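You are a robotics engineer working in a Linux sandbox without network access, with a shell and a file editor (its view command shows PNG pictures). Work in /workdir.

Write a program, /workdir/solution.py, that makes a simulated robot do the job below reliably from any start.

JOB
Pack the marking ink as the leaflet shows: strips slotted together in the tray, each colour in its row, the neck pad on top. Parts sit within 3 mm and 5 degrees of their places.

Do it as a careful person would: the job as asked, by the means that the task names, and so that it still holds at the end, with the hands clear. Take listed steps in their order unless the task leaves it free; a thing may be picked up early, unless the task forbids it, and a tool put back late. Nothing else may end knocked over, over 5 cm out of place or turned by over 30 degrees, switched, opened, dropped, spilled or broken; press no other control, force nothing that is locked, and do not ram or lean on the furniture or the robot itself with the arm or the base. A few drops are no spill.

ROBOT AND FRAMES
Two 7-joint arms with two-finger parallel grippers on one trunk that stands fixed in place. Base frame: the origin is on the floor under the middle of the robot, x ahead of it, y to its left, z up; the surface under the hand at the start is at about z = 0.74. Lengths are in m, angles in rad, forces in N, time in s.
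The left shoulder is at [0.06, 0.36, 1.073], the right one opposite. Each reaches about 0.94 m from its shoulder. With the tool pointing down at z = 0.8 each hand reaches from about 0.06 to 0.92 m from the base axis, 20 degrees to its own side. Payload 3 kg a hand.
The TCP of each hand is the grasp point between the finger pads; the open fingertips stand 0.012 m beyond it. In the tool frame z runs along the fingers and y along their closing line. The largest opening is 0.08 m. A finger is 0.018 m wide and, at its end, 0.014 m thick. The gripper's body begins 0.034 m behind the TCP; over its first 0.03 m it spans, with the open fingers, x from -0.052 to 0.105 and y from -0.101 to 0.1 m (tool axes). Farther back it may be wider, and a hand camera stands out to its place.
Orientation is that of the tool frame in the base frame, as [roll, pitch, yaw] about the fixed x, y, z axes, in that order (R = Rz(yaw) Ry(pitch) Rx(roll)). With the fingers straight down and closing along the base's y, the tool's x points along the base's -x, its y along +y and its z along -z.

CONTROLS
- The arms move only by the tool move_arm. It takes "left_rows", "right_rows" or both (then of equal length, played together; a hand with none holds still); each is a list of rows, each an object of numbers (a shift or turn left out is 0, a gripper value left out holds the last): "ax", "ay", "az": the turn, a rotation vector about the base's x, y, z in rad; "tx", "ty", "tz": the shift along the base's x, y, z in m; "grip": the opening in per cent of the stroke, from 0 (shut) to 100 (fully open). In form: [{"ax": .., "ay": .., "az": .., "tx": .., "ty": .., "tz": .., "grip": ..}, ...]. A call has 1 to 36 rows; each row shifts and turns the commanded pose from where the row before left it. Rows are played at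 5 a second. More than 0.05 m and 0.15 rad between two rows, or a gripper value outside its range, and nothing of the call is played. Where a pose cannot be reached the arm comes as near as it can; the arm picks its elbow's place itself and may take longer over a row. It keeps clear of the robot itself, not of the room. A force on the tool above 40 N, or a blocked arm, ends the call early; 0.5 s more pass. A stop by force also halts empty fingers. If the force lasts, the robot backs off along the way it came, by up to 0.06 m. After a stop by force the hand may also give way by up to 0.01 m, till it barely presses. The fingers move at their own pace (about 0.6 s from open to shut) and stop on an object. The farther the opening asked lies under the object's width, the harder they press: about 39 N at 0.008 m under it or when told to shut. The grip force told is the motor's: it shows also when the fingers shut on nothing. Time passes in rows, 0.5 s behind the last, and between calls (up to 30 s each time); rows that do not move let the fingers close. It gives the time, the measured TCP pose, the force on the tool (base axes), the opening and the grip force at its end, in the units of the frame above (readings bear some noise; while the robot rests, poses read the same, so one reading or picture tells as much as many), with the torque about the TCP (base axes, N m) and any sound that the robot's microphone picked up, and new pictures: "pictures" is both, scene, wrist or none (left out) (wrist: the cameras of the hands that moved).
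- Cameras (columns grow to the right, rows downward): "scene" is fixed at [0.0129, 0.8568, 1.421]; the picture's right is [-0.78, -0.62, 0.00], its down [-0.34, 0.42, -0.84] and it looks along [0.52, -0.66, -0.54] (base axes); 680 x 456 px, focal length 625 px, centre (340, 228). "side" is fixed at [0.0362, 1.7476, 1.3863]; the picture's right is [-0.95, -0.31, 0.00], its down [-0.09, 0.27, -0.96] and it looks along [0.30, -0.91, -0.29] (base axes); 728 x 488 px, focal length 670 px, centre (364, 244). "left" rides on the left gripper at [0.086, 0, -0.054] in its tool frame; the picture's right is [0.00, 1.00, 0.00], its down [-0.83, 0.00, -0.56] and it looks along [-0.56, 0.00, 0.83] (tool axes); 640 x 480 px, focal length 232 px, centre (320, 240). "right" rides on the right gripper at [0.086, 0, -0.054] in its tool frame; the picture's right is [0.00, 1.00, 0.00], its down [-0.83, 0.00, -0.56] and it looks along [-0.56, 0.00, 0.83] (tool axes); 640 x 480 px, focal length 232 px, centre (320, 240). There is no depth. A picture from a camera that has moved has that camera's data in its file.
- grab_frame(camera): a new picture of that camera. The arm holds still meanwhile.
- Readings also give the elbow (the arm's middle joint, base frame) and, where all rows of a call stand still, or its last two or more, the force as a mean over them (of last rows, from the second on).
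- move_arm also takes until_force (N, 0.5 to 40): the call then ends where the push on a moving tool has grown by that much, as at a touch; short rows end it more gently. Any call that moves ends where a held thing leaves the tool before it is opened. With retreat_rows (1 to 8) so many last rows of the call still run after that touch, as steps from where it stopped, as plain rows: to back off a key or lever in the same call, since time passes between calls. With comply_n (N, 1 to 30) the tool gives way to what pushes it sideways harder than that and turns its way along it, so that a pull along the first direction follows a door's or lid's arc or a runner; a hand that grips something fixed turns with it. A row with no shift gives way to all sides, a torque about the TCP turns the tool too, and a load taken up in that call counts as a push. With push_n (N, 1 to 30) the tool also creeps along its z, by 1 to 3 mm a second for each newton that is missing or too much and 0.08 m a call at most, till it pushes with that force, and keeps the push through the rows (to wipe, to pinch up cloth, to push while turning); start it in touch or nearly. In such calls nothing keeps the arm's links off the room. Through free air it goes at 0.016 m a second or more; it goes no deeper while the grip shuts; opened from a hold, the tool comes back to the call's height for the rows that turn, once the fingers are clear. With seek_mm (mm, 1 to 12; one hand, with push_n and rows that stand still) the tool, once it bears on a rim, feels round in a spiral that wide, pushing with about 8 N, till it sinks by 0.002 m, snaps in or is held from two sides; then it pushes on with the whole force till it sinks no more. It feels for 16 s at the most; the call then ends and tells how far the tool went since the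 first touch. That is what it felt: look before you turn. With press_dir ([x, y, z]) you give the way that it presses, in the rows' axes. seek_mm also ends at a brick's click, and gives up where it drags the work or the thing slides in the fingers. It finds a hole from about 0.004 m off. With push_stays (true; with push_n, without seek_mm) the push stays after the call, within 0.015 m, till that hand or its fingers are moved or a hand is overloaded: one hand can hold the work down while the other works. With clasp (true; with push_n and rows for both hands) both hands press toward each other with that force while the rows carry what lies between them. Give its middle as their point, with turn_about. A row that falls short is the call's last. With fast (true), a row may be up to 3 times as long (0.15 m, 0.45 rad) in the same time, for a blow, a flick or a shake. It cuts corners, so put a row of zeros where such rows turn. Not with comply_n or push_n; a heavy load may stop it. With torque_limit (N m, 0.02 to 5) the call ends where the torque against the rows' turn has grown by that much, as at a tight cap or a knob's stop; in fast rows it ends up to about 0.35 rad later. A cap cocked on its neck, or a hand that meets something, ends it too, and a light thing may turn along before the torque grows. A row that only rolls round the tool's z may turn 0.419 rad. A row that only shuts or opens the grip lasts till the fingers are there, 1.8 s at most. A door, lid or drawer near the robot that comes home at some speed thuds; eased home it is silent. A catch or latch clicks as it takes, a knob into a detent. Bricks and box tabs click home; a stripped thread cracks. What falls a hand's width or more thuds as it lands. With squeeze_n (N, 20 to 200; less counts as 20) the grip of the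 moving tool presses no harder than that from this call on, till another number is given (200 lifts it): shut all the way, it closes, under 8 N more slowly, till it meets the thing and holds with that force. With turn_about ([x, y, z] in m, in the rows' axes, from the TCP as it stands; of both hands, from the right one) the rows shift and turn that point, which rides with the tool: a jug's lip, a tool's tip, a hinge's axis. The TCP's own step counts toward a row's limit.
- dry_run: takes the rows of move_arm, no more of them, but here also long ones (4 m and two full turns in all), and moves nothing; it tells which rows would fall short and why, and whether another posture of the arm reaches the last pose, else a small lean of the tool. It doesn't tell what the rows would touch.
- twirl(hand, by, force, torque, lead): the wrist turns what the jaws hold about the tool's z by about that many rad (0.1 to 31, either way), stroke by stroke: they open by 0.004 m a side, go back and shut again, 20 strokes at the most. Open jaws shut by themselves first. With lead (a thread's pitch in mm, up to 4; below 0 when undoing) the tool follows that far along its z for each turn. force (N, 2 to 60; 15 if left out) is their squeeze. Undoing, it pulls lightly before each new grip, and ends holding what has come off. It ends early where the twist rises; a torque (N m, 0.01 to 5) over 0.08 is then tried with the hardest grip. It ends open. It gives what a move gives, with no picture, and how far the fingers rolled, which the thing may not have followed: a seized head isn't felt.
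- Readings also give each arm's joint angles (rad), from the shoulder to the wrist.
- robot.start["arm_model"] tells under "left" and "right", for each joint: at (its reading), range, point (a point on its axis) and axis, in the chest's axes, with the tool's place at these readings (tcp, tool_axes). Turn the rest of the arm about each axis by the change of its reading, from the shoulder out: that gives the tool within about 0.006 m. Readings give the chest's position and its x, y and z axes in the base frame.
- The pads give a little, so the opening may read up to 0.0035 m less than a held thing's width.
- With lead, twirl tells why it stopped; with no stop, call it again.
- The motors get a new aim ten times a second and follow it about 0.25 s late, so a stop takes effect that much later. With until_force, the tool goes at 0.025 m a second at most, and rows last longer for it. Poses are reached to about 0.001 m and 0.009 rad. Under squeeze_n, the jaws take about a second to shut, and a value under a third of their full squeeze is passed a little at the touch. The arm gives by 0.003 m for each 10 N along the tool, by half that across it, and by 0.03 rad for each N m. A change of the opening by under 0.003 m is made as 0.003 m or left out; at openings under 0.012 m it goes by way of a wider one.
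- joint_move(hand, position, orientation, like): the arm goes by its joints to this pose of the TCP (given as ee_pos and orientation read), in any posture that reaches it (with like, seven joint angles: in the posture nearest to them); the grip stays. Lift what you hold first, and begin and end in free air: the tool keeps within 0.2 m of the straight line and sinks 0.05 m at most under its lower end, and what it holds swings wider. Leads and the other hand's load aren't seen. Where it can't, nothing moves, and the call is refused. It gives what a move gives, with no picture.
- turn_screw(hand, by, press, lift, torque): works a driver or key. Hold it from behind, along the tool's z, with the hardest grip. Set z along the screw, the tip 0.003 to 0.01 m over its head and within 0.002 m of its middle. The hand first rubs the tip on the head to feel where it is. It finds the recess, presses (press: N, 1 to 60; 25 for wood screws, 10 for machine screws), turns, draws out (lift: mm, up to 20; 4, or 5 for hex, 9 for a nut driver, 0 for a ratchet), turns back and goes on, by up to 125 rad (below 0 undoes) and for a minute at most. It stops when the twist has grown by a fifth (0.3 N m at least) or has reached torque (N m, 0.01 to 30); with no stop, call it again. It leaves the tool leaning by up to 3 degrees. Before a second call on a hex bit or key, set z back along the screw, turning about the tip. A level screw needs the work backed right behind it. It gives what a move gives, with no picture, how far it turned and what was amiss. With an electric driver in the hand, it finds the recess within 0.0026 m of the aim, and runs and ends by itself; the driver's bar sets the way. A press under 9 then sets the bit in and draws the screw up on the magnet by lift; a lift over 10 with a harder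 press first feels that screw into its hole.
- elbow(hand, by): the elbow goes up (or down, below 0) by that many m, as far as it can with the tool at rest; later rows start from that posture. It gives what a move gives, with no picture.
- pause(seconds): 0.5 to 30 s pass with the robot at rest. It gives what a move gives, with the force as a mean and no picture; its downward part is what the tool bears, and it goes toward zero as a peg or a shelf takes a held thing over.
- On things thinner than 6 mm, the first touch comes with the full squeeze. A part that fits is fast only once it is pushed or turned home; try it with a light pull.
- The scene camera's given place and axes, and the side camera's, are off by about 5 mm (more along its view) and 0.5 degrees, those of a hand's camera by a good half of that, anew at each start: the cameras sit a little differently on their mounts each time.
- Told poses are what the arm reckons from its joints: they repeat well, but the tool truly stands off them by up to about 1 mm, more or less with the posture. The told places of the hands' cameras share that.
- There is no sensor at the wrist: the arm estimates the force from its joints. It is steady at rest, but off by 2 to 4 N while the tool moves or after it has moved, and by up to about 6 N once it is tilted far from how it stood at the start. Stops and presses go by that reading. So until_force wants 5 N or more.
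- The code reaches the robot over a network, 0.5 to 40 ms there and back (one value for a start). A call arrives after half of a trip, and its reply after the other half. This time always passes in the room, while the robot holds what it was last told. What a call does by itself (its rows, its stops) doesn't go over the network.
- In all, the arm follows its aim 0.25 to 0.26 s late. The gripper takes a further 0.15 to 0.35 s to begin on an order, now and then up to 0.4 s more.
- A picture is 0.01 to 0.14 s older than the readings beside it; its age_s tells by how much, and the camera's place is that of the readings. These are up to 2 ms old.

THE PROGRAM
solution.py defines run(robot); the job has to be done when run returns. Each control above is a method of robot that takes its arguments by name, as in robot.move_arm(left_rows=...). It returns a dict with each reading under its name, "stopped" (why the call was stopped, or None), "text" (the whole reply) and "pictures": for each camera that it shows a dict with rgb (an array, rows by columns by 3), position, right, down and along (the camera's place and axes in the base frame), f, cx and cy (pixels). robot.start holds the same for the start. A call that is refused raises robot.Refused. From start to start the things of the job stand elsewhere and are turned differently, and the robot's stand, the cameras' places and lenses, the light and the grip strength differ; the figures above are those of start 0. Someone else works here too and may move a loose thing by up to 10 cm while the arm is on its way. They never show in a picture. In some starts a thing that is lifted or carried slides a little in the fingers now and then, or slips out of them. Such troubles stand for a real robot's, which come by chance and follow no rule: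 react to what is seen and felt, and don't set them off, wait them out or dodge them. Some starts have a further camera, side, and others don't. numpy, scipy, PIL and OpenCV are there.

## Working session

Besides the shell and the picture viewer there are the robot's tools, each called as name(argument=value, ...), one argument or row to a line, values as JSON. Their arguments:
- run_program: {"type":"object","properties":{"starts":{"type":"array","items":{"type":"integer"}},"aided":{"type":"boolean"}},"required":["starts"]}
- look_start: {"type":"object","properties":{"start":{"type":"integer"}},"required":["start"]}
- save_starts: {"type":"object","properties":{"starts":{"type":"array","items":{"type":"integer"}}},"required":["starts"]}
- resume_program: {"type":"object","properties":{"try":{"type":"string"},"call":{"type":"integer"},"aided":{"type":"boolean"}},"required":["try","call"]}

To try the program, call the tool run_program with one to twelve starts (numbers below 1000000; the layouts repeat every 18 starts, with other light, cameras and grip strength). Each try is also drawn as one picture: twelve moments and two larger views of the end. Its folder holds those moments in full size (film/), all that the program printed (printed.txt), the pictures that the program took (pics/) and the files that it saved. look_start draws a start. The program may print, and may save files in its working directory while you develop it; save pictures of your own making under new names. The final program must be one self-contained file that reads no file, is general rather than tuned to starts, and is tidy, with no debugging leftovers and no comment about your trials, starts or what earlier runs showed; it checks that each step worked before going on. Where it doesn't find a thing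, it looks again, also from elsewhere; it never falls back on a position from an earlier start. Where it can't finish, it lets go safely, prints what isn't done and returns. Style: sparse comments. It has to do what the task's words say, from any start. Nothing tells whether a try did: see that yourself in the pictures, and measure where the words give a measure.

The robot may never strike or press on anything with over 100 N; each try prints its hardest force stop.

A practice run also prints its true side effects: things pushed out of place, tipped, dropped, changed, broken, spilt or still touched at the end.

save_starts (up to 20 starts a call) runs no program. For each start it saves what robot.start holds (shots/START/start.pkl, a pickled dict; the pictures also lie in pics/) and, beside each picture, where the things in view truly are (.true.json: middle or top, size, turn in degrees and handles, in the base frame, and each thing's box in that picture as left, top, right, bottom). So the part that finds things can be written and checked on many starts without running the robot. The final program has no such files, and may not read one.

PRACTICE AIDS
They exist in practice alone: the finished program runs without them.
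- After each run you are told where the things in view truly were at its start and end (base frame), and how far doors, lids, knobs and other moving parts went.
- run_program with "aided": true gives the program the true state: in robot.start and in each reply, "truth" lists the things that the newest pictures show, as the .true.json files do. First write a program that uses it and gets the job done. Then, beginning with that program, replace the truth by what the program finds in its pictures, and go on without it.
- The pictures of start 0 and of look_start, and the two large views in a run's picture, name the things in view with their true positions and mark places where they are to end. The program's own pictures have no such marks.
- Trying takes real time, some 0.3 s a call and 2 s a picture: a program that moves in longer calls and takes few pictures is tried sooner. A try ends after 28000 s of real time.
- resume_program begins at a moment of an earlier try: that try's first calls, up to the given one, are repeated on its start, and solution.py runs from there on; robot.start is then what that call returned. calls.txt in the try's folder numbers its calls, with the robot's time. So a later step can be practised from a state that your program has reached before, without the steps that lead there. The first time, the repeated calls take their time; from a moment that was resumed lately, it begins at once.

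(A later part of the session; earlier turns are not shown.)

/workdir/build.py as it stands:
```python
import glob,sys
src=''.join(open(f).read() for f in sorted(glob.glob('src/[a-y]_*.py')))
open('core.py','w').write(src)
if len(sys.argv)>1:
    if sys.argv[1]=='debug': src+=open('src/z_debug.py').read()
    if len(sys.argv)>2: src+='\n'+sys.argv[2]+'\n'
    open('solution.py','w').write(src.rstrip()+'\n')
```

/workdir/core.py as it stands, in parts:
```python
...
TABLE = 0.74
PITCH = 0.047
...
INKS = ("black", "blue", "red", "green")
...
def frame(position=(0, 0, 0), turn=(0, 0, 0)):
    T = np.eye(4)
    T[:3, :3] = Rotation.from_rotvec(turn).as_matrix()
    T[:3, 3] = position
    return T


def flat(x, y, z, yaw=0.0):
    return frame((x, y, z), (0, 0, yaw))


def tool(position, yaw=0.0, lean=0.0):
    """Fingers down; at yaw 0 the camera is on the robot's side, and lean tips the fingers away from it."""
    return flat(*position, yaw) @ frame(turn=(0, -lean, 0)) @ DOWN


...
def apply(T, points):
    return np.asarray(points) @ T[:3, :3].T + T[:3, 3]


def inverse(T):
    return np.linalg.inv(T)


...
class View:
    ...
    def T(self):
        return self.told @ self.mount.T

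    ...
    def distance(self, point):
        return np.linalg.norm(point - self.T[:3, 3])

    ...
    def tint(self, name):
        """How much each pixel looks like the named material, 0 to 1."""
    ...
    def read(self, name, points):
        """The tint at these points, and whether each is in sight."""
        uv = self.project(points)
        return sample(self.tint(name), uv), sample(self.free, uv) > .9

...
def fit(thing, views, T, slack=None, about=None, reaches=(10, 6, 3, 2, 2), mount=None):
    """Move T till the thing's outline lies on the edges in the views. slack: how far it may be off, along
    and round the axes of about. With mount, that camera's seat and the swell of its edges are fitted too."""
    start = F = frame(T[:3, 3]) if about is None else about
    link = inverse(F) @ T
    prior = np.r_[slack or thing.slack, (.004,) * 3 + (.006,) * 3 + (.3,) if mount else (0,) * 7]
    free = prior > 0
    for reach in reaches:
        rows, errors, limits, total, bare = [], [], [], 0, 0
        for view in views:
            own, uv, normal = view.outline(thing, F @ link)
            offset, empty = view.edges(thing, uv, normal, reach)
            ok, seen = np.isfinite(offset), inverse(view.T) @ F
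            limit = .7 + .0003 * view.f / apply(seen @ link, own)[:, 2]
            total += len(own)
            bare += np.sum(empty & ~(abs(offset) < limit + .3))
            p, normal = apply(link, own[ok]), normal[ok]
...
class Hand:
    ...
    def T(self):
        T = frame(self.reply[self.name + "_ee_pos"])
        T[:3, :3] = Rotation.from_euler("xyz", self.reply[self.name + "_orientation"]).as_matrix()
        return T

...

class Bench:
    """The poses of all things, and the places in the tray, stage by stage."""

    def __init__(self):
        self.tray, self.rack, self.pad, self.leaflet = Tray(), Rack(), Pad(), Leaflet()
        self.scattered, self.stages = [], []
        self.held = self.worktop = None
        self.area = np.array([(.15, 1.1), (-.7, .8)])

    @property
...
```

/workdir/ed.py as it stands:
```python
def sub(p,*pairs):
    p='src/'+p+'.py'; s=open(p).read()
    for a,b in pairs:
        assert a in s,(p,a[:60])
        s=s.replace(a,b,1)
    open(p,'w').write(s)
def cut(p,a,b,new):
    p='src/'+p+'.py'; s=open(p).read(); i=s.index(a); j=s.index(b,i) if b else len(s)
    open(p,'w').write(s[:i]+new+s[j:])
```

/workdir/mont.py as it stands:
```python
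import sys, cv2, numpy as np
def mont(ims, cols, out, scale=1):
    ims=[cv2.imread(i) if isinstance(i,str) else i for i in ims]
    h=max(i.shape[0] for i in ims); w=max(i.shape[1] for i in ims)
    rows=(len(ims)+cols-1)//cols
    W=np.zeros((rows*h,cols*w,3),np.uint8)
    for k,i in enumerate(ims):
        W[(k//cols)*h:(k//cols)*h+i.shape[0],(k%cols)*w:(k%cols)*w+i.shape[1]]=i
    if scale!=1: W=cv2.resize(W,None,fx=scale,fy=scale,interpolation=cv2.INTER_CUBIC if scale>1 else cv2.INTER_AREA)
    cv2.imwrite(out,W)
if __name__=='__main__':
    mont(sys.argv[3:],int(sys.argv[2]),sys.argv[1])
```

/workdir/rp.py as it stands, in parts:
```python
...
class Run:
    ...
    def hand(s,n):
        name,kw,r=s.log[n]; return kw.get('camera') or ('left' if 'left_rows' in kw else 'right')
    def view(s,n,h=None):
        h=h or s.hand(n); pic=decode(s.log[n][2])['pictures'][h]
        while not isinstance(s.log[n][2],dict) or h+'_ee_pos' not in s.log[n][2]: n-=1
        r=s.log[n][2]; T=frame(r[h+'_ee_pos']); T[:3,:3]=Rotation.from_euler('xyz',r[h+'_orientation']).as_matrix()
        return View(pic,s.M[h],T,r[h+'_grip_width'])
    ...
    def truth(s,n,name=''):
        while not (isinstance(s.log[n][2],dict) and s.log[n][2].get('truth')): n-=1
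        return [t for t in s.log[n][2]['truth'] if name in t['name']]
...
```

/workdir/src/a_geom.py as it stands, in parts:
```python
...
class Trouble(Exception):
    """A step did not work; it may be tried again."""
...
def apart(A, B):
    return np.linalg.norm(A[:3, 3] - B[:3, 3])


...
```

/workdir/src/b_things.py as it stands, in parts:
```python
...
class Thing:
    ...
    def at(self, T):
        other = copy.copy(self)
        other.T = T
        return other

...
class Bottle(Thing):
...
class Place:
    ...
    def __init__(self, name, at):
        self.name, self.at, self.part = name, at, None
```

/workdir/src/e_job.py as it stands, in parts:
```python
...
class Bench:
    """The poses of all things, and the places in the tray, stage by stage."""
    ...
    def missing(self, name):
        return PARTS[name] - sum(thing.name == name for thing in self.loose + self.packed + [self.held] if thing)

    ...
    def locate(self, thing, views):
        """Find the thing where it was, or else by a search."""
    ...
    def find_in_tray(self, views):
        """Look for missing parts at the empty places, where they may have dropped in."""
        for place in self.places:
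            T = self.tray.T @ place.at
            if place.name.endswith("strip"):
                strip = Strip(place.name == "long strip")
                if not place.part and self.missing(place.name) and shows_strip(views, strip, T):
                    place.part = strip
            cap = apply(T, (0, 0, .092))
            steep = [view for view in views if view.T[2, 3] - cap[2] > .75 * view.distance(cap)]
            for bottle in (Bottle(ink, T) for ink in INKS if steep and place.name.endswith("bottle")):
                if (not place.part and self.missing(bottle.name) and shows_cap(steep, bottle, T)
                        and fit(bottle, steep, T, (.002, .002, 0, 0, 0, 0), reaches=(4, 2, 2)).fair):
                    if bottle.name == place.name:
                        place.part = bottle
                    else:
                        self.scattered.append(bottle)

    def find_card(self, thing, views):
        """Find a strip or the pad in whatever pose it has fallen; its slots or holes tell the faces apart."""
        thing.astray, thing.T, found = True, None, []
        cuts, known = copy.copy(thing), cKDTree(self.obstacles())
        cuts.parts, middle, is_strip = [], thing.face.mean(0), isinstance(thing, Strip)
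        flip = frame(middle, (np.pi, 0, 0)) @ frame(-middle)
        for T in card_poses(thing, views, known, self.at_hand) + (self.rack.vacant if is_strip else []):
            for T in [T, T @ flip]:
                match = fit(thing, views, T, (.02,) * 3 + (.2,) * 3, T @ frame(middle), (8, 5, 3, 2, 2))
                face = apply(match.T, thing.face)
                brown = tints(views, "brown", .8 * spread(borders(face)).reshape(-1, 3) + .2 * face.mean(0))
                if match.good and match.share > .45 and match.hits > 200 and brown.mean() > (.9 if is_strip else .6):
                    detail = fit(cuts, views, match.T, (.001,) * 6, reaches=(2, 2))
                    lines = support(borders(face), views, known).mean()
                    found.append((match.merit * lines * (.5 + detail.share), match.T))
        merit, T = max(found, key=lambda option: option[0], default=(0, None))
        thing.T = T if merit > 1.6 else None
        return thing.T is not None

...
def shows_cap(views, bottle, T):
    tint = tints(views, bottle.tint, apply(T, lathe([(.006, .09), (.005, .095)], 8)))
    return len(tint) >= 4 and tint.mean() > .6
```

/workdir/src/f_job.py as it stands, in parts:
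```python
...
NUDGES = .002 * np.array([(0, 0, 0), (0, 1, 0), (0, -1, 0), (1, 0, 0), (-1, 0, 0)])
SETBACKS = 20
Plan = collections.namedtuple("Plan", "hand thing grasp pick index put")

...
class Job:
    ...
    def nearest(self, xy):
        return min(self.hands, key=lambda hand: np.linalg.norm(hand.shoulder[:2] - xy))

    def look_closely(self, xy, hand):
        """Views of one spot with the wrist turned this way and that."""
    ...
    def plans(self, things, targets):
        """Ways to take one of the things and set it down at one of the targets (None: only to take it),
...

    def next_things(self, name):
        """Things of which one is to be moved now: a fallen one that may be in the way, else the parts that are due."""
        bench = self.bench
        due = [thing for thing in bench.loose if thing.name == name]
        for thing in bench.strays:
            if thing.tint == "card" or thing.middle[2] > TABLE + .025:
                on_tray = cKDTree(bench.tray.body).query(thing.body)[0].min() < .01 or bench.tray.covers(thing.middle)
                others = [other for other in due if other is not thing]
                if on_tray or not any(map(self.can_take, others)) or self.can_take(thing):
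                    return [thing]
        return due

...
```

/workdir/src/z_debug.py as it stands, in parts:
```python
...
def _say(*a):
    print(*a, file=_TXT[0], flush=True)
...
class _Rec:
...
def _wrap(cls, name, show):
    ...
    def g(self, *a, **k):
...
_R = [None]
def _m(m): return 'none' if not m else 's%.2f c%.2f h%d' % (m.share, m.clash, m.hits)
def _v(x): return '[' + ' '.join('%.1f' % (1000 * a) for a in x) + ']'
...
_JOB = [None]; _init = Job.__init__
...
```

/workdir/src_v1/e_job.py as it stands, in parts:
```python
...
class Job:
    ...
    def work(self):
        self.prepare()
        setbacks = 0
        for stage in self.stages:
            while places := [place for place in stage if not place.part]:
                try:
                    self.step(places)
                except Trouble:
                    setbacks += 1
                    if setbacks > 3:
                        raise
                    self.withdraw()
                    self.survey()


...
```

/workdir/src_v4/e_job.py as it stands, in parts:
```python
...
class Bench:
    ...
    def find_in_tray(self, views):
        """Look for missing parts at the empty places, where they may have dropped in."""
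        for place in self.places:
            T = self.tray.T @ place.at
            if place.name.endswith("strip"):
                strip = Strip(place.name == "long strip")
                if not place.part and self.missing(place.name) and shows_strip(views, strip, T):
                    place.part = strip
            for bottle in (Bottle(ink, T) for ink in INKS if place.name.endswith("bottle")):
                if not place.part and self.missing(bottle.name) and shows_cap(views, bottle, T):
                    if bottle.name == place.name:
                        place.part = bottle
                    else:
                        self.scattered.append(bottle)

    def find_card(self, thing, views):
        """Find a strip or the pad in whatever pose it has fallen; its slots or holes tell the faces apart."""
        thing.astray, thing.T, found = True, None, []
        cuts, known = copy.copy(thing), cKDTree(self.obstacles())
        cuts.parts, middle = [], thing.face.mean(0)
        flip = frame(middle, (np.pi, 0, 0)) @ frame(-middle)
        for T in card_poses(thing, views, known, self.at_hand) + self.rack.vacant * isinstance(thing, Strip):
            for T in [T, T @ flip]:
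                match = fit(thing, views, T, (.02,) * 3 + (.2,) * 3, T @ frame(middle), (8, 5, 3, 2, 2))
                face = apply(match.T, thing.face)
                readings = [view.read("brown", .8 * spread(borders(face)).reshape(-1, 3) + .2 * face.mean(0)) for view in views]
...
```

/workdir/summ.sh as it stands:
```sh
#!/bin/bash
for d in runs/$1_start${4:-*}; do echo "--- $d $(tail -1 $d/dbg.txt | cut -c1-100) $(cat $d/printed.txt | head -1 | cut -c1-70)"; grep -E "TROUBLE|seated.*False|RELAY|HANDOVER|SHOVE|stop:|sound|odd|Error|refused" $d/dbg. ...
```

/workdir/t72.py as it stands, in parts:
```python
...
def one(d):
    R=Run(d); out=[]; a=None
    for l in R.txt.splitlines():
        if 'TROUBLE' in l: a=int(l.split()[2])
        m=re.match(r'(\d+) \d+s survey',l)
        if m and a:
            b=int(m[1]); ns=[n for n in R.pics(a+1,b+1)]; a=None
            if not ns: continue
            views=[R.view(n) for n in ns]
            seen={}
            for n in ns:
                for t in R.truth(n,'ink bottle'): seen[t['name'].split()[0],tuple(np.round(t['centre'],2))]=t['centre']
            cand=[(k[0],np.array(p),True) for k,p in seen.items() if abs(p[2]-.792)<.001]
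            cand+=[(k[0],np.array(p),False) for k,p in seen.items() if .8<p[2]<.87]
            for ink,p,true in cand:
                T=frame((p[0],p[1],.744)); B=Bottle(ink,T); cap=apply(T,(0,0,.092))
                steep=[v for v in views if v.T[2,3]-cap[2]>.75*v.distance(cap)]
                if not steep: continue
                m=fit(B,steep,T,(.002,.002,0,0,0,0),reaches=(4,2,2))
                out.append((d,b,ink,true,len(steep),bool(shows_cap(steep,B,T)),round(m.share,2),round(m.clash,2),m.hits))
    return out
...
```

```bash
cd /workdir && cat > t75.py <<'E'
from rp import *
import glob,sys,multiprocessing as mp
def one(d):
    R=Run(d); out=[]
    # single view after each put
    for n,x,y,yaw,ink in re.findall(r'(\d+) \d+s refresh tray \((\S+),(\S+),\S+,(\S+)\).*\n\d+ \d+s seated (\w+) bottle True',R.txt):
        n=int(n); v=R.view(n); T=flat(float(x),float(y),TABLE,np.radians(float(yaw)))
        tr=R.truth(n,''); tray=[t for t in tr if 'tray' in t['name']]
        bs=[np.array(t['centre']) for t in tr if t['name'].startswith(ink) and np.hypot(*(t['centre'][:2]-v.tool[:2,3]))<.01]
        if not tray or not bs: continue
        true=(bs[0]-tray[0]['centre'])@T[:3,:3]
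        c=np.array([(np.round(true[0]/PITCH+1.5)-1.5)*PITCH,np.round(true[1]/PITCH)*PITCH,.004]); P=T@frame(c)
        m=fit(Bottle(ink,P),[v],P,(.004,.004,0,0,0,0),reaches=(8,4,2,2))
        got=apply(inverse(T),m.T[:3,3])
        out.append((d,n,ink,*(1000*(true-c)[:2]),*(1000*(got-c)[:2]),m.share,m.hits))
    return out
if __name__=='__main__':
    ds=[g[5:] for g in sorted(glob.glob(sys.argv[1]))]
    with mp.Pool(2) as p: res=sum(p.map(one,ds,1),[])
    for ink in INKS:
        a=np.array([r[3:] for r in res if r[2]==ink]); e=a[:,2:4]-a[:,:2]
        print(ink,len(a),'true sd',a[:,:2].std(0).round(2),'got sd',a[:,2:4].std(0).round(2),'err',e.mean(0).round(2),e.std(0).round(2),np.percentile(np.hypot(*e.T),[90,100]).round(1),'share',np.percentile(a[:,4],[0,10,50]).round(2))
E
python t75.py 'runs/02[3-6]_start*'
```

```text
black 102 true sd [0.86 0.86] got sd [0.93 0.84] err [-0.27  0.04] [0.62 0.65] [1.6 2.6] share [0.44 0.53 0.66]
blue 99 true sd [0.8  0.82] got sd [0.78 0.72] err [0.08 0.22] [0.71 0.62] [1.6 2.7] share [0.57 0.69 0.8 ]
red 96 true sd [0.79 0.75] got sd [0.88 0.75] err [-0.23  0.18] [0.56 0.6 ] [1.3 2.4] share [0.51 0.59 0.76]
green 32 true sd [0.87 0.65] got sd [0.76 0.63] err [-0.12  0.02] [0.58 0.61] [1.4 1.8] share [0.62 0.7  0.81]
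```

```bash
cd /workdir && cp -r src src_v6 && python - <<'E'
from ed import *
sub('c_see',("rows, errors, limits, total, bare = [], [], [], 0, 0","rows, errors, limits, total, bare = [np.zeros((0, 13))], [[]], [[]], 0, 0"))
cut('e_job',"            cap = apply(T, (0, 0, .092))\n","    def find_card","""            for bottle in (Bottle(ink, T) for ink in INKS if place.name.endswith("bottle")):
                if not place.part and self.missing(bottle.name) and match_in_cell(views, bottle, T):
                    if bottle.name == place.name:
                        place.part = bottle
                    else:
                        self.scattered.append(bottle)

    def measure_bottles(self, views):
        \"\"\"A packed bottle that stands off its place counts as loose again, twice at the most.\"\"\"
        for place in self.places:
            T = self.tray.T @ place.at
            match = isinstance(place.part, Bottle) and match_in_cell(views, place.part, T)
            if match and apart(match.T, T) > .0023 and place.redone < 2:
                self.scattered.append(place.part.at(match.T))
                place.part, place.redone = None, place.redone + 1

""")
sub('e_job',("""    return len(tint) >= 4 and tint.mean() > .6
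""","""    return len(tint) >= 4 and tint.mean() > .6


def match_in_cell(views, bottle, T):
    \"\"\"The match of a bottle that stands in the tray at about T, from the views that look down on it, or None.\"\"\"
    cap = apply(T, (0, 0, .092))
    steep = [view for view in views if view.T[2, 3] - cap[2] > .75 * view.distance(cap)]
    if steep and shows_cap(steep, bottle, T):
        match = fit(bottle, steep, T, (.002, .002, 0, 0, 0, 0), reaches=(5, 3, 2, 2))
        return match if match.fair else None
    return None
"""))
sub('b_things',("self.name, self.at, self.part = name, at, None","self.name, self.at, self.part, self.redone = name, at, None, 0"))
sub('f_job',("""    def next_things(self, name):""","""    def inspect(self):
        \"\"\"Whether all bottles stand at their places, so that the pad may go on.\"\"\"
        bench = self.bench
        views = self.look_closely(bench.tray.xy, self.nearest(bench.tray.xy))
        if not bench.locate(bench.tray, views):
            raise Trouble("the tray is not in sight")
        bench.measure_bottles(views)
        return not bench.strays

    def next_things(self, name):"""),
("""                setbacks += 1
""","""                if stage is self.bench.stages[-1] and not self.bench.strays and not self.inspect():
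                    continue
                setbacks += 1
"""))
E
sed -n '/def find_in_tray/,/def find_card/p' src/e_job.py
cat >> src/z_debug.py <<'E'

_measure = Bench.measure_bottles
def _measure2(s, views):
    tr = _R[0].truth or []; tray = [t for t in tr if 'tray' in t['name']]
    for place in s.places:
        if isinstance(place.part, Bottle):
            T = s.tray.T @ place.at; m = match_in_cell(views, place.part, T)
            bs = [t for t in tr if 'ink bottle' in t['name'] and np.hypot(*(t['centre'][:2] - T[:2, 3])) < .01]
            true = _v(((np.array(bs[0]['centre']) - tray[0]['centre']) @ T[:3, :3] - place.at[:3, 3])[:2]) if bs and tray else '[]'
            _say('   measure', place.name[:3], _m(m), _v((inverse(T) @ m.T)[:2, 3]) if m else '[]', true, len(views))
    _measure(s, views)
    if s.strays: _say('   sound RESEAT', _R[0].n, ' '.join(map(_b, s.strays)))
Bench.measure_bottles = _measure2
E
grep -n "def apart" -A3 src/a_geom.py
```

```text
    def find_in_tray(self, views):
        """Look for missing parts at the empty places, where they may have dropped in."""
        for place in self.places:
            T = self.tray.T @ place.at
            if place.name.endswith("strip"):
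                strip = Strip(place.name == "long strip")
                if not place.part and self.missing(place.name) and shows_strip(views, strip, T):
                    place.part = strip
            for bottle in (Bottle(ink, T) for ink in INKS if place.name.endswith("bottle")):
                if not place.part and self.missing(bottle.name) and match_in_cell(views, bottle, T):
                    if bottle.name == place.name:
                        place.part = bottle
                    else:
                        self.scattered.append(bottle)

    def measure_bottles(self, views):
        """A packed bottle that stands off its place counts as loose again, twice at the most."""
        for place in self.places:
            T = self.tray.T @ place.at
            match = isinstance(place.part, Bottle) and match_in_cell(views, place.part, T)
            if match and apart(match.T, T) > .0023 and place.redone < 2:
                self.scattered.append(place.part.at(match.T))
                place.part, place.redone = None, place.redone + 1

    def find_card(self, thing, views):
87:def apart(A, B):
88-    return np.linalg.norm(A[:3, 3] - B[:3, 3])
89-
90-
```

```bash
cd /workdir && sed -n 1,32p src/a_geom.py && python - <<'E'
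from ed import *
sub('e_job',("apart(match.T, T) > .0023 and","apart(match.T, T) > PLAY and"),("class Bench:\n","PLAY = .0023\n\n\nclass Bench:\n"))
E
python build.py; sed -i 's/m=fit(B,steep,T,(.002,.002,0,0,0,0),reaches=(4,2,2))/m=fit(B,steep,T,(.002,.002,0,0,0,0),reaches=(5,3,2,2))/' t72.py; python t72.py | cut -c1-100
```

```text
"""Pack the marking ink: divider strips, bottles by colour, neck pad. Sees with the wrist cameras only."""
import collections
import contextlib
import copy
import itertools

import cv2
import numpy as np
from scipy import ndimage
from scipy.spatial import Delaunay, cKDTree
from scipy.spatial.transform import Rotation

TABLE = 0.74
PITCH = 0.047
RIM = 0.07
STRIP_HEIGHT = 0.066
BOTTLE_HEIGHT = 0.096
INKS = ("black", "blue", "red", "green")
PARTS = {"long strip": 2, "short strip": 3, **{ink + " bottle": 3 for ink in INKS}, "neck pad": 1}
DOWN = np.diag([-1.0, 1.0, -1.0, 1.0])


class Trouble(Exception):
    """A step did not work; it may be tried again."""


class Stuck(Trouble):
    """No way to go on is known."""


# ---------------------------------------------------------------- geometry

black 95 [0.    0.321 0.47  0.56  0.94 ] 89
blue 57 [0.   0.39 0.55 0.65 0.91] 55
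red 22 [0.38   0.4515 0.57   0.67   0.89  ] 22
green 4 [0.66  0.669 0.705 0.755 0.82 ] 4
('025_start218', 180, 'blue', False, 3, True, 0.11, np.float64(0.0), 18)
('025_start218', 203, 'blue', False, 6, True, 0.12, np.float64(0.0), 36)
('025_start218', 225, 'blue', False, 5, True, 0.13, np.float64(0.0), 32)
('025_start218', 247, 'blue', False, 7, True, 0.12, np.float64(0.0), 41)
('025_start218', 269, 'blue', False, 5, True, 0.13, np.float64(0.0), 32)
('025_start218', 291, 'blue', False, 6, True, 0.12, np.float64(0.0), 35)
('025_start228', 122, 'black', False, 4, True, 0.12, np.float64(0.29), 24)
```

```bash
cd /workdir && python build.py debug "PLAY=.0015"
```

```text
(no output)
```

run_program(
  starts=[236,241,244,246,249,233],
  aided=true,
)

```text
start 236: the program ran to its end; ended at 572 s after 297 calls; force stops 0; side effects: none; picture: runs/027_start236/film.png
truly, at the start (base frame, m): bottle tray middle [0.733, 0.082, 0.775], turned -87.0 degrees; long strip middle [0.775, 0.384, 0.785], turned -85.0 degrees; long strip middle [0.815, 0.387, 0.785], turned -85.0 degrees; short strip middle [0.656, 0.373, 0.785], turned -85.0 degrees; short strip middle [0.696, 0.377, 0.785], turned -85.0 degrees; short strip middle [0.736, 0.38, 0.785], turned -85.0 degrees; black marking ink bottle middle [0.466, -0.072, 0.788], turned -43.0 degrees; black marking ink bottle middle [0.763, -0.214, 0.788], turned -179.0 degrees; black marking ink bottle middle [0.476, -0.171, 0.788], turned 8.0 degrees; blue marking ink bottle middle [0.853, 0.051, 0.788], turned 23.0 degrees; blue marking ink bottle middle [0.531, 0.012, 0.788], turned -134.0 degrees; blue marking ink bottle middle [0.567, -0.246, 0.788], turned -170.0 degrees; red marking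 ink bottle middle [0.668, -0.092, 0.788], turned 23.0 degrees; red marking ink bottle middle [0.593, -0.121, 0.788], turned 21.0 degrees; red marking ink bottle middle [0.918, -0.154, 0.788], turned 88.0 degrees; green marking ink bottle middle [0.665, -0.171, 0.788], turned -39.0 degrees
truly, at the end (base frame, m): bottle tray middle [0.734, 0.079, 0.775], turned -87.0 degrees; long strip middle [0.71, 0.078, 0.777], turned -87.0 degrees; long strip middle [0.757, 0.081, 0.777], turned -87.0 degrees; short strip middle [0.731, 0.126, 0.777], turned 3.0 degrees; short strip middle [0.733, 0.079, 0.777], turned 3.0 degrees; short strip middle [0.736, 0.032, 0.777], turned -177.0 degrees; black marking ink bottle middle [0.73, 0.149, 0.792], turned -17.0 degrees; black marking ink bottle middle [0.777, 0.151, 0.792], turned -131.0 degrees; black marking ink bottle middle [0.683, 0.147, 0.792], turned 41.0 degrees; blue marking ink bottle middle [0.733, 0.102, 0.792], turned 94.0 degrees; blue marking ink bottle middle [0.685, 0.101, 0.792], turned -138.0 degrees; blue marking ink bottle middle [0.779, 0.105, 0.792], turned -167.0 degrees; red marking ink bottle middle [0.735, 0.056, 0.792], turned 19.0 degrees; red marking ink bottle middle [0.688, 0.053, 0.792], turned 24.0 degrees; red marking ink bottle middle [0.783, 0.058, 0.792], turned 129.0 degrees; green marking ink bottle middle [0.738, 0.009, 0.792], turned -6.0 degrees

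start 241: the program ran to its end; ended at 567 s after 286 calls; force stops 0; side effects: none; picture: runs/027_start241/film.png
truly, at the start (base frame, m): bottle tray middle [0.586, 0.184, 0.775], turned 43.0 degrees; long strip middle [0.563, 0.423, 0.785], turned -83.0 degrees; long strip middle [0.603, 0.427, 0.785], turned -83.0 degrees; short strip middle [0.444, 0.409, 0.785], turned -83.0 degrees; short strip middle [0.484, 0.413, 0.785], turned -83.0 degrees; short strip middle [0.523, 0.418, 0.785], turned -83.0 degrees; black marking ink bottle middle [0.752, -0.054, 0.788], turned -125.0 degrees; black marking ink bottle middle [0.806, -0.169, 0.788], turned 95.0 degrees; black marking ink bottle middle [0.719, -0.148, 0.788], turned -157.0 degrees; blue marking ink bottle middle [0.641, 0.011, 0.788], turned 89.0 degrees; blue marking ink bottle middle [0.459, -0.027, 0.788], turned 109.0 degrees; blue marking ink bottle middle [0.337, -0.133, 0.788], turned -144.0 degrees; red marking ink bottle middle [0.626, -0.289, 0.788], turned -174.0 degrees; red marking ink bottle middle [0.56, -0.101, 0.788], turned -87.0 degrees; red marking ink bottle middle [0.46, -0.141, 0.788], turned 165.0 degrees; green marking ink bottle middle [0.581, 0.001, 0.788], turned 94.0 degrees
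truly, at the end (base frame, m): bottle tray middle [0.588, 0.184, 0.775], turned 43.0 degrees; long strip middle [0.604, 0.167, 0.777], turned 43.0 degrees; long strip middle [0.572, 0.201, 0.777], turned 43.0 degrees; short strip middle [0.623, 0.216, 0.777], turned -47.0 degrees; short strip middle [0.588, 0.184, 0.777], turned -47.0 degrees; short strip middle [0.554, 0.152, 0.777], turned -47.0 degrees; black marking ink bottle middle [0.608, 0.266, 0.792], turned -134.0 degrees; black marking ink bottle middle [0.64, 0.232, 0.792], turned 145.0 degrees; black marking ink bottle middle [0.672, 0.197, 0.792], turned 43.0 degrees; blue marking ink bottle middle [0.637, 0.165, 0.792], turned 117.0 degrees; blue marking ink bottle middle [0.605, 0.199, 0.792], turned 177.0 degrees; blue marking ink bottle middle [0.573, 0.234, 0.792], turned -86.0 degrees; red marking ink bottle middle [0.603, 0.135, 0.792], turned 176.0 degrees; red marking ink bottle middle [0.571, 0.167, 0.792], turned -44.0 degrees; red marking ink bottle middle [0.538, 0.202, 0.792], turned -144.0 degrees; green marking ink bottle middle [0.568, 0.102, 0.792], turned 99.0 degrees

start 244: the program ran to its end; ended at 809 s after 385 calls; force stops 0; side effects: none; picture: runs/027_start244/film.png
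truly, at the start (base frame, m): bottle tray middle [0.78, 0.053, 0.775], turned 118.0 degrees; long strip middle [0.713, 0.327, 0.785], turned -116.0 degrees; long strip middle [0.749, 0.31, 0.785], turned -116.0 degrees; short strip middle [0.605, 0.379, 0.785], turned -116.0 degrees; short strip middle [0.641, 0.362, 0.785], turned -116.0 degrees; short strip middle [0.677, 0.344, 0.785], turned -116.0 degrees; black marking ink bottle middle [0.873, -0.283, 0.788], turned 135.0 degrees; black marking ink bottle middle [0.823, -0.414, 0.788], turned -171.0 degrees; black marking ink bottle middle [0.756, -0.144, 0.788], turned -7.0 degrees; blue marking ink bottle middle [0.803, -0.341, 0.788], turned -81.0 degrees; blue marking ink bottle middle [0.52, -0.194, 0.788], turned 118.0 degrees; blue marking ink bottle middle [0.504, -0.286, 0.788], turned 87.0 degrees; red marking ink bottle middle [0.689, -0.415, 0.788], turned -11.0 degrees; red marking ink bottle middle [0.485, -0.054, 0.788], turned 134.0 degrees; red marking ink bottle middle [0.739, -0.248, 0.788], turned 148.0 degrees; green marking ink bottle middle [0.845, -0.12, 0.788], turned 151.0 degrees
truly, at the end (base frame, m): bottle tray middle [0.782, 0.053, 0.775], turned 117.0 degrees; long strip middle [0.761, 0.042, 0.777], turned 117.0 degrees; long strip middle [0.803, 0.063, 0.777], turned 117.0 degrees; short strip middle [0.76, 0.094, 0.777], turned -152.0 degrees; short strip middle [0.782, 0.052, 0.777], turned -153.0 degrees; short strip middle [0.804, 0.011, 0.777], turned 26.0 degrees; black marking ink bottle middle [0.791, 0.136, 0.792], turned 27.0 degrees; black marking ink bottle middle [0.75, 0.115, 0.792], turned -136.0 degrees; black marking ink bottle middle [0.708, 0.094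, 0.792], turned 21.0 degrees; blue marking ink bottle middle [0.812, 0.095, 0.792], turned -31.0 degrees; blue marking ink bottle middle [0.729, 0.051, 0.792], turned 146.0 degrees; blue marking ink bottle middle [0.771, 0.074, 0.792], turned 122.0 degrees; red marking ink bottle middle [0.792, 0.031, 0.792], turned 159.0 degrees; red marking ink bottle middle [0.751, 0.011, 0.792], turned 147.0 degrees; red marking ink bottle middle [0.834, 0.053, 0.792], turned 26.0 degrees; green marking ink bottle middle [0.857, 0.012, 0.792], turned -39.0 degrees

start 246: the program ran to its end; ended at 570 s after 292 calls; force stops 0; side effects: none; picture: runs/027_start246/film.png
truly, at the start (base frame, m): bottle tray middle [0.645, 0.154, 0.775], turned -124.0 degrees; long strip middle [0.629, 0.393, 0.785], turned -125.0 degrees; long strip middle [0.662, 0.37, 0.785], turned -125.0 degrees; short strip middle [0.531, 0.462, 0.785], turned -125.0 degrees; short strip middle [0.564, 0.439, 0.785], turned -125.0 degrees; short strip middle [0.597, 0.416, 0.785], turned -125.0 degrees; black marking ink bottle middle [0.807, 0.001, 0.788], turned 62.0 degrees; black marking ink bottle middle [0.592, -0.185, 0.788], turned -71.0 degrees; black marking ink bottle middle [0.52, -0.29, 0.788], turned 57.0 degrees; blue marking ink bottle middle [0.765, -0.122, 0.788], turned -18.0 degrees; blue marking ink bottle middle [0.516, -0.074, 0.788], turned -124.0 degrees; blue marking ink bottle middle [0.41, -0.254, 0.788], turned -44.0 degrees; red marking ink bottle middle [0.686, -0.016, 0.788], turned -130.0 degrees; red marking ink bottle middle [0.433, -0.092, 0.788], turned -170.0 degrees; red marking ink bottle middle [0.36, -0.092, 0.788], turned -154.0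 degrees; green marking ink bottle middle [0.366, 0.004, 0.788], turned 132.0 degrees
truly, at the end (base frame, m): bottle tray middle [0.648, 0.152, 0.775], turned -124.0 degrees; long strip middle [0.628, 0.165, 0.777], turned -124.0 degrees; long strip middle [0.667, 0.139, 0.777], turned 56.0 degrees; short strip middle [0.621, 0.113, 0.777], turned 146.0 degrees; short strip middle [0.648, 0.152, 0.777], turned 146.0 degrees; short strip middle [0.675, 0.191, 0.777], turned 146.0 degrees; black marking ink bottle middle [0.687, 0.21, 0.792], turned -123.0 degrees; black marking ink bottle middle [0.649, 0.236, 0.792], turned -38.0 degrees; black marking ink bottle middle [0.727, 0.183, 0.792], turned 97.0 degrees; blue marking ink bottle middle [0.7, 0.144, 0.792], turned 61.0 degrees; blue marking ink bottle middle [0.662, 0.171, 0.792], turned -68.0 degrees; blue marking ink bottle middle [0.622, 0.198, 0.792], turned 26.0 degrees; red marking ink bottle middle [0.596, 0.159, 0.792], turned -118.0 degrees; red marking ink bottle middle [0.635, 0.132, 0.792], turned 163.0 degrees; red marking ink bottle middle [0.674, 0.106, 0.792], turned -83.0 degrees; green marking ink bottle middle [0.57, 0.12, 0.792], turned -165.0 degrees

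start 249: the program ran to its end; ended at 546 s after 281 calls; force stops 0; side effects: none; picture: runs/027_start249/film.png
truly, at the start (base frame, m): bottle tray middle [0.677, 0.136, 0.775], turned -178.0 degrees; long strip middle [0.656, 0.351, 0.785], turned -90.0 degrees; long strip middle [0.696, 0.351, 0.785], turned -90.0 degrees; short strip middle [0.536, 0.352, 0.785], turned -90.0 degrees; short strip middle [0.576, 0.351, 0.785], turned -90.0 degrees; short strip middle [0.616, 0.351, 0.785], turned -90.0 degrees; black marking ink bottle middle [0.824, -0.131, 0.788], turned 9.0 degrees; black marking ink bottle middle [0.66, -0.163, 0.788], turned -24.0 degrees; black marking ink bottle middle [0.719, -0.235, 0.788], turned -169.0 degrees; blue marking ink bottle middle [0.636, -0.071, 0.788], turned 86.0 degrees; blue marking ink bottle middle [0.821, -0.207, 0.788], turned -5.0 degrees; blue marking ink bottle middle [0.597, -0.382, 0.788], turned -20.0 degrees; red marking ink bottle middle [0.685, -0.36, 0.788], turned -62.0 degrees; red marking ink bottle middle [0.622, 0.0, 0.788], turned -103.0 degrees; red marking ink bottle middle [0.531, -0.247, 0.788], turned -144.0 degrees; green marking ink bottle middle [0.446, -0.107, 0.788], turned -14.0 degrees
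truly, at the end (base frame, m): bottle tray middle [0.679, 0.133, 0.775], turned -178.0 degrees; long strip middle [0.677, 0.156, 0.777], turned 2.0 degrees; long strip middle [0.679, 0.109, 0.777], turned 2.0 degrees; short strip middle [0.631, 0.131, 0.777], turned -88.0 degrees; short strip middle [0.678, 0.133, 0.777], turned -88.0 degrees; short strip middle [0.725, 0.134, 0.777], turned -88.0 degrees; black marking ink bottle middle [0.749, 0.135, 0.792], turned 64.0 degrees; black marking ink bottle middle [0.748, 0.183, 0.792], turned 0.0 degrees; black marking ink bottle middle [0.75, 0.088, 0.792], turned 13.0 degrees; blue marking ink bottle middle [0.702, 0.133, 0.792], turned 102.0 degrees; blue marking ink bottle middle [0.701, 0.18, 0.792], turned 42.0 degrees; blue marking ink bottle middle [0.704, 0.086, 0.792], turned 28.0 degrees; red marking ink bottle middle [0.656, 0.085, 0.792], turned -23.0 degrees; red marking ink bottle middle [0.653, 0.179, 0.792], turned -94.0 degrees; red marking ink bottle middle [0.655, 0.131, 0.792], turned -135.0 degrees; green marking ink bottle middle [0.61, 0.083, 0.792], turned 10.0 degrees

start 233: the program ran to its end; ended at 504 s after 256 calls; force stops 0; side effects: none; picture: runs/027_start233/film.png
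truly, at the start (base frame, m): bottle tray middle [0.66, 0.214, 0.775], turned -91.0 degrees; long strip middle [0.601, 0.436, 0.785], turned -100.0 degrees; long strip middle [0.641, 0.429, 0.785], turned -100.0 degrees; short strip middle [0.483, 0.456, 0.785], turned -100.0 degrees; short strip middle [0.522, 0.45, 0.785], turned -100.0 degrees; short strip middle [0.562, 0.443, 0.785], turned -100.0 degrees; black marking ink bottle middle [0.705, -0.111, 0.788], turned 89.0 degrees; black marking ink bottle middle [0.404, -0.297, 0.788], turned 150.0 degrees; black marking ink bottle middle [0.791, -0.009, 0.788], turned 154.0 degrees; blue marking ink bottle middle [0.634, -0.189, 0.788], turned -92.0 degrees; blue marking ink bottle middle [0.75, 0.061, 0.788], turned -58.0 degrees; blue marking ink bottle middle [0.372, -0.044, 0.788], turned 69.0 degrees; red marking ink bottle middle [0.768, -0.154, 0.788], turned -76.0 degrees; red marking ink bottle middle [0.671, 0.021, 0.788], turned -108.0 degrees; red marking ink bottle middle [0.465, -0.185, 0.788], turned -64.0 degrees; green marking ink bottle middle [0.383, -0.21, 0.788], turned 67.0 degrees
truly, at the end (base frame, m): bottle tray middle [0.663, 0.214, 0.775], turned -91.0 degrees; long strip middle [0.64, 0.215, 0.777], turned 89.0 degrees; long strip middle [0.687, 0.215, 0.777], turned 89.0 degrees; short strip middle [0.664, 0.262, 0.777], turned 180.0 degrees; short strip middle [0.664, 0.215, 0.777], turned 179.0 degrees; short strip middle [0.663, 0.168, 0.777], turned 179.0 degrees; black marking ink bottle middle [0.664, 0.284, 0.792], turned 126.0 degrees; black marking ink bottle middle [0.618, 0.285, 0.792], turned -151.0 degrees; black marking ink bottle middle [0.712, 0.285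, 0.792], turned -34.0 degrees; blue marking ink bottle middle [0.71, 0.236, 0.792], turned -93.0 degrees; blue marking ink bottle middle [0.664, 0.237, 0.792], turned -80.0 degrees; blue marking ink bottle middle [0.616, 0.237, 0.792], turned 76.0 degrees; red marking ink bottle middle [0.71, 0.191, 0.792], turned 44.0 degrees; red marking ink bottle middle [0.663, 0.19, 0.792], turned -124.0 degrees; red marking ink bottle middle [0.615, 0.191, 0.792], turned -58.0 degrees; green marking ink bottle middle [0.616, 0.145, 0.792], turned 81.0 degrees
```

```bash
cd /workdir && ./summ.sh 027 120 12 | grep -v stop:; cat > t76.py <<'E'
import glob,re,sys,numpy as np
A=[];none=0
for g in sorted(glob.glob(sys.argv[1]+'/dbg.txt')):
    for l in open(g):
        if l.startswith('   measure'):
            m=re.match(r'   measure (\w+) s(\S+) c\S+ h(\d+) \[(.*)\] \[(.*)\] (\d+)',l)
            if not m: none+=1; print(g[5:17],l.strip()); continue
            if m[5]: A.append([float(m[2]),int(m[3]),*map(float,m[4].split()),*map(float,m[5].split())])
A=np.array(A); e=A[:,2:4]-A[:,4:6]
print(len(A),none,'share',np.percentile(A[:,0],[0,10,50]),'hits',np.percentile(A[:,1],[0,50]),'got',A[:,2:4].std(0).round(2),'err',e.mean(0).round(2),e.std(0).round(2),'max got',np.hypot(*A[:,2:4].T).max().round(1))
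E
python t76.py 'runs/027*'; grep "seated neck" runs/027*/dbg.txt | cut -c10-100
```

```text
--- runs/027_start233 END 256 504.0 
--- runs/027_start236 END 297 571.6 
117 227s RELAY 0.4400,-0.0700,0.7400,37.5
197 385s RELAY 0.5000,0.0050,0.7400,90.0
!! 238 463.8 step stopped in row 4 right hand: the held thing left the tool; the commanded pose is now the measured one
244 480s [] seen 
--- runs/027_start241 END 286 566.9 
!! 88 169.4 step stopped in row 4 left hand: the held thing left the tool; the commanded pose is now the measured one
94 186s [] seen 
!! 147 308.9 step stopped in row 5 left hand: the held thing left the tool; the commanded pose is now the measured one
153 324s [] seen 
--- runs/027_start244 END 385 809.1 
118 250s RELAY 0.6650,-0.0850,0.7400,22.5
165 351s RELAY 0.5000,-0.2200,0.7400,15.0
212 454s RELAY 0.4850,-0.0700,0.7400,37.5
259 561s RELAY 0.4850,-0.0850,0.7400,-7.5
RESEAT 282 bla0.792,0.139!z0.792,t0,h0 red0.836,0.052!z0.792,t0,h0 gre0.858,0.012!z0.792,t0,h0
!! 304 656.7 make_room no hand can take the green bottle
325 704s [] seen  pad 0.5653,0.0980,0.7400,79.8
RESEAT 335 red0.835,0.052!z0.792,t0,h0
--- runs/027_start246 END 292 569.7 
RESEAT 228 bla0.689,0.211!z0.792,t0,h0 blu0.623,0.197!z0.792,t0,h0
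--- runs/027_start249 END 281 545.7 
RESEAT 230 gre0.609,0.081!z0.792,t0,h0
100 0 share [0.34  0.479 0.625] hits [ 46. 120.] got [0.63 0.6 ] err [-0.01  0.25] [0.54 0.43] max got 2.0
start233/dbg.txt:255 499s seated neck pad True [-0.7 -0.4 70.0 0.0 0.0 -0.3] s0.71 c0.00 h6
start236/dbg.txt:296 567s seated neck pad True [0.4 -0.3 70.0 0.0 0.0 0.9] s0.82 c0.00 h638
start241/dbg.txt:285 562s seated neck pad True [0.3 0.1 70.0 0.0 0.0 4.9] s0.66 c0.00 h573
start244/dbg.txt:384 804s seated neck pad True [0.8 -0.3 70.0 0.0 0.0 -6.4] s0.66 c0.00 h45
start246/dbg.txt:291 565s seated neck pad True [1.1 0.4 70.0 0.0 0.0 0.2] s0.66 c0.00 h561
start249/dbg.txt:280 541s seated neck pad True [-0.6 -0.1 70.0 0.0 0.0 -10.0] s0.70 c0.00 h
```

```bash
cd /workdir && python - <<'E'
from ed import *
cut('e_job',"    def measure_bottles","    def find_card","")
sub('e_job',("PLAY = .0023\n\n\nclass Bench:\n","class Bench:\n"))
sub('f_job',("SETBACKS = 20\n","PLAY = .0023\nSETBACKS = 20\n"),
("""        \"\"\"Whether all bottles stand at their places, so that the pad may go on.\"\"\"
""","""        \"\"\"Measure the packed bottles; one that stands off its place counts as loose again. Tells if none does.\"\"\"
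"""),
("""        bench.measure_bottles(views)
""","""        for place in (place for place in bench.places if isinstance(place.part, Bottle)):
            T = bench.tray.T @ place.at
            match = match_in_cell(views, place.part, T)
            off = apart(match.T, T) if match else 0
            if off > PLAY and place.redone < 2 and self.plans([place.part], [T]):
                bench.scattered.append(place.part.at(match.T))
                place.part, place.redone = None, place.redone + 1
            elif off > .003:
                print(f"A {place.name} stays {1000 * off:.1f} mm off its place.")
"""))
s=open('src/z_debug.py').read(); s=s[:s.index('_measure = Bench.measure_bottles')]
s+='''_in_cell = match_in_cell
def match_in_cell(views, bottle, T):
    m = _in_cell(views, bottle, T); s = _JOB[0].bench
    if bottle in s.packed:
        tr = _R[0].truth or []; tray = [t for t in tr if 'tray' in t['name']]
        bs = [t for t in tr if 'ink bottle' in t['name'] and np.hypot(*(t['centre'][:2] - T[:2, 3])) < .01]
        true = _v(((np.array(bs[0]['centre']) - tray[0]['centre']) @ T[:3, :3] - (inverse(s.tray.T) @ T)[:3, 3])[:2]) if bs and tray else '[]'
        _say('   measure', bottle.name[:3], _m(m), _v((inverse(T) @ m.T)[:2, 3]) if m else '[]', true, len(views))
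    return m
_wrap(Job, 'inspect', lambda s, r: '' if r else 'sound RESEAT ' + ' '.join(map(_b, s.bench.strays)))
'''
open('src/z_debug.py','w').write(s)
E
sed -n '/def inspect/,/def next_things/p' src/f_job.py; awk '$1>=282 && $1<=345' runs/027_start244/dbg.txt | grep "choose\|seated\|feel" | cut -c1-120
```

```text
    def inspect(self):
        """Measure the packed bottles; one that stands off its place counts as loose again. Tells if none does."""
        bench = self.bench
        views = self.look_closely(bench.tray.xy, self.nearest(bench.tray.xy))
        if not bench.locate(bench.tray, views):
            raise Trouble("the tray is not in sight")
        for place in (place for place in bench.places if isinstance(place.part, Bottle)):
            T = bench.tray.T @ place.at
            match = match_in_cell(views, place.part, T)
            off = apart(match.T, T) if match else 0
            if off > PLAY and place.redone < 2 and self.plans([place.part], [T]):
                bench.scattered.append(place.part.at(match.T))
                place.part, place.redone = None, place.redone + 1
            elif off > .003:
                print(f"A {place.name} stays {1000 * off:.1f} mm off its place.")
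        return not bench.strays

    def next_things(self, name):
283 608s choose == left black bottle grasp 0.12 lean 0.12/0.12 roll 0.00 pick 0.654 put 0.654
285 618s feel 0.0 F[-0.4, 0.5, -0.1]
286 620s feel 0.0 F[-0.1, 1.3, 2.0]
291 629s feel 3.0 F[-1.2, 0.4, 0.5]
293 631s seated black bottle True
294 631s choose == left red bottle grasp 0.30 lean -0.30/-0.30 roll 0.00 pick 0.693 put 0.692
296 643s feel 0.0 F[-1.6, 0.9, -0.1]
297 645s feel 0.0 F[-0.1, -0.8, 0.0]
302 654s feel 0.0 F[-2.0, 1.1, 4.2]
304 657s seated red bottle True
336 720s choose == left red bottle grasp 0.30 lean -0.30/-0.30 roll 0.00 pick 0.692 put 0.691
338 729s feel 0.0 F[-0.9, -0.1, 0.2]
339 731s feel 0.0 F[0.9, -0.1, 0.8]
344 739s feel 3.1 F[-2.0, 0.5, 2.1]
```

```bash
cd /workdir && cat > t77.py <<'E'
from rp import *
import sys,glob
for d in sys.argv[1:]:
    R=Run(d); last=None; out=[]; ev={int(a):b for a,b in re.findall(r'(\d+) \d+s seated (\w+)',R.txt)}
    for n,(nm,kw,r) in enumerate(R.log):
        if not isinstance(r,dict) or not r.get('truth'): continue
        tray=[t for t in r['truth'] if 'tray' in t['name']]
        if not tray: continue
        p=np.round(np.array(tray[0]['centre'][:2])*1000).astype(int)
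        if last is not None and (p!=last).any():
            k=min((k for k in ev if k>=n),default=0); out.append('%d(%s%d):%d,%d'%(n,ev.get(k,'')[:3],n-k,*(p-last)))
        last=p
    print(d[4:],' '.join(out))
E
python t77.py 027_start233 027_start236 027_start246 027_start249 024_start214 024_start212 024_start217 024_start215
```

```text
start233 36(lon-2):1,0 58(sho-2):1,0 69(sho-2):1,0
start236 47(lon-2):0,-2 58(sho-2):1,0 80(sho-2):-1,-1 127(bla-2):1,0
start246 36(lon-2):1,0 47(lon-2):0,-1 69(sho-2):1,-1 181(red-2):1,0 182(red-1):-1,0 192(gre-2):1,0
start249 36(lon-2):1,-1 47(lon-2):0,-1 69(sho-2):0,-1 115(bla-1):1,0
start214 58(sho-2):2,0 69(sho-2):1,0 180(red-2):1,0
start212 36(lon-2):1,0 47(lon-2):0,-1 58(sho-2):1,1 69(sho-2):2,-1 80(sho-2):-1,0
start217 36(lon-2):1,0 47(lon-2):1,0 69(sho-2):1,0
start215 36(lon-2):1,0 58(sho-2):1,0
```

```bash
cd /workdir && python - <<'E'
import cv2
im=cv2.imread('runs/024_start214/film.png'); print(im.shape)
h=im.shape[0]; cv2.imwrite('v/a.png',im[int(h*.55):])
E
ls runs/024_start214
```

```text
(1000, 1280, 3)
calls.txt
dbg.txt
film
film.png
log.pkl
pics
printed.txt
solution.py
```

View /workdir/v/a.png

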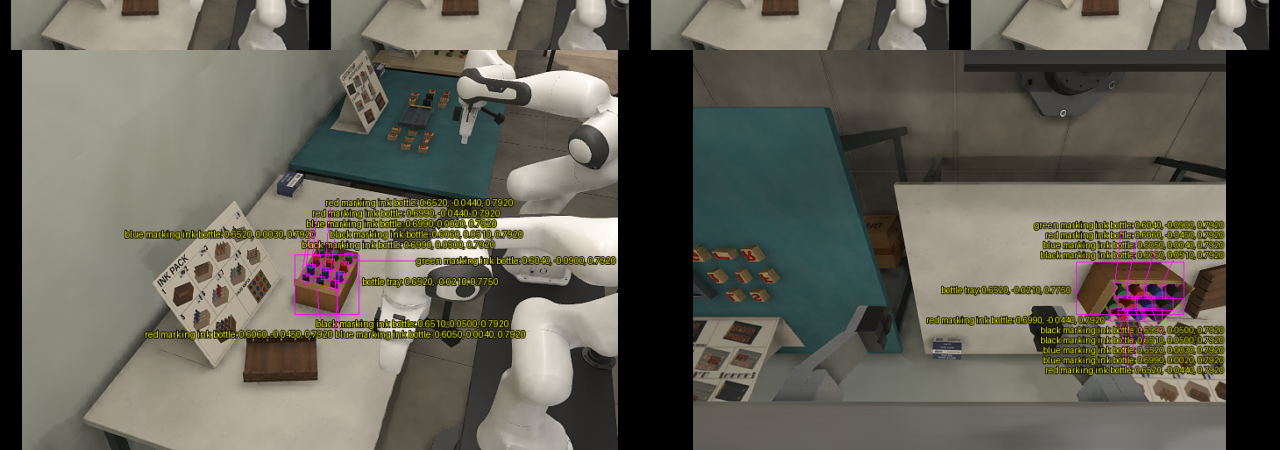

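```bash
cd /workdir && cat > t78.py <<'E'
from rp import *
import sys,glob,multiprocessing as mp
def one(d):
    R=Run(d); out=[]
    for n0,x,y,yaw,n,nm in re.findall(r'(\d+) \d+s refresh tray \((\S+),(\S+),\S+,(\S+)\).*\n\d+ \d+s feel .*\n\d+ \d+s refresh tray.*\n(\d+) \d+s seated (\w+)',R.txt):
        n=int(n); n0=int(n0); h=R.hand(n)
        if nm=='green': continue
        def tr(k,name): return [np.array(t['centre']) for t in R.truth(k,name)]
        try:
            tray=tr(n-3,'tray')[0]; p3,p2=(np.array(R.log[k][2][h+'_ee_pos']) for k in (n-3,n-2))
            a,b,c=(min(tr(k,nm),key=lambda p:np.hypot(*(p-p3)[:2])-.3*p[2]) for k in (n-3,n-2,n))
        except (IndexError,ValueError): continue
        T=flat(*tray,np.radians(float(yaw))); q=apply(inverse(T),a)[:2]; cell=np.round(q/(PITCH/2))*PITCH/2; P=apply(T,(*cell,0))
        out.append((nm,h,*(1000*np.r_[(a-P)[:2],(b-P)[:2],(p2-p3)[:2],np.array([float(x),float(y)])-tray[:2],(tr(n,'tray')[0]-tray)[:2]])))
    return out
if __name__=='__main__':
    ds=[g[5:] for g in sorted(glob.glob(sys.argv[1]))]
    with mp.Pool(2) as p: res=sum(p.map(one,ds,1),[])
    print('over | down | tcp shift | tray err | tray drift')
    for kind in (('long',),('short',),INKS):
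      for h in ('left','right'):
        a=np.array([r[2:] for r in res if r[0] in kind and r[1]==h]); 
        if len(a): a=a[abs(a).max(1)<8]; print(kind[0],h,len(a),a.mean(0).round(1),a.std(0).round(1))
E
python t78.py 'runs/02[3-7]_start*'
```

```text
over | down | tcp shift | tray err | tray drift
long left 80 [ 0.2 -0.2  0.5 -0.4  0.4 -0.2  0.1 -0.1  0.4 -0.2] [0.7 0.7 0.6 0.7 0.5 0.6 0.5 0.7 0.5 0.5]
short left 115 [ 0.2  0.2  0.4 -0.2  0.2 -0.4  0.3  0.1  0.3 -0.1] [0.7 0.7 0.7 0.7 0.6 0.6 0.6 0.7 0.5 0.4]
short right 5 [ 0.1  0.7  0.5  0.5  0.4 -0.1 -0.1  0.3  0.4  0. ] [0.7 0.7 0.4 0.9 0.2 0.5 0.7 0.8 0.5 0. ]
black left 179 [-0.  -0.1  0.3 -0.2  0.4 -0.2  0.1  0.1  0.   0. ] [0.8 0.6 0.7 0.7 0.6 0.6 0.5 0.7 0.1 0. ]
black right 177 [ 0.2 -0.4  0.4 -0.1  0.2  0.4  0.2 -0.2  0.   0. ] [0.7 1.  0.7 0.9 0.5 0.5 0.8 0.7 0.1 0. ]
```

```bash
cd /workdir && python build.py debug "_DROPS={'strip':.25,'bottle':.15,'pad':.5}; _MAX=4"
```

```text
(no output)
```

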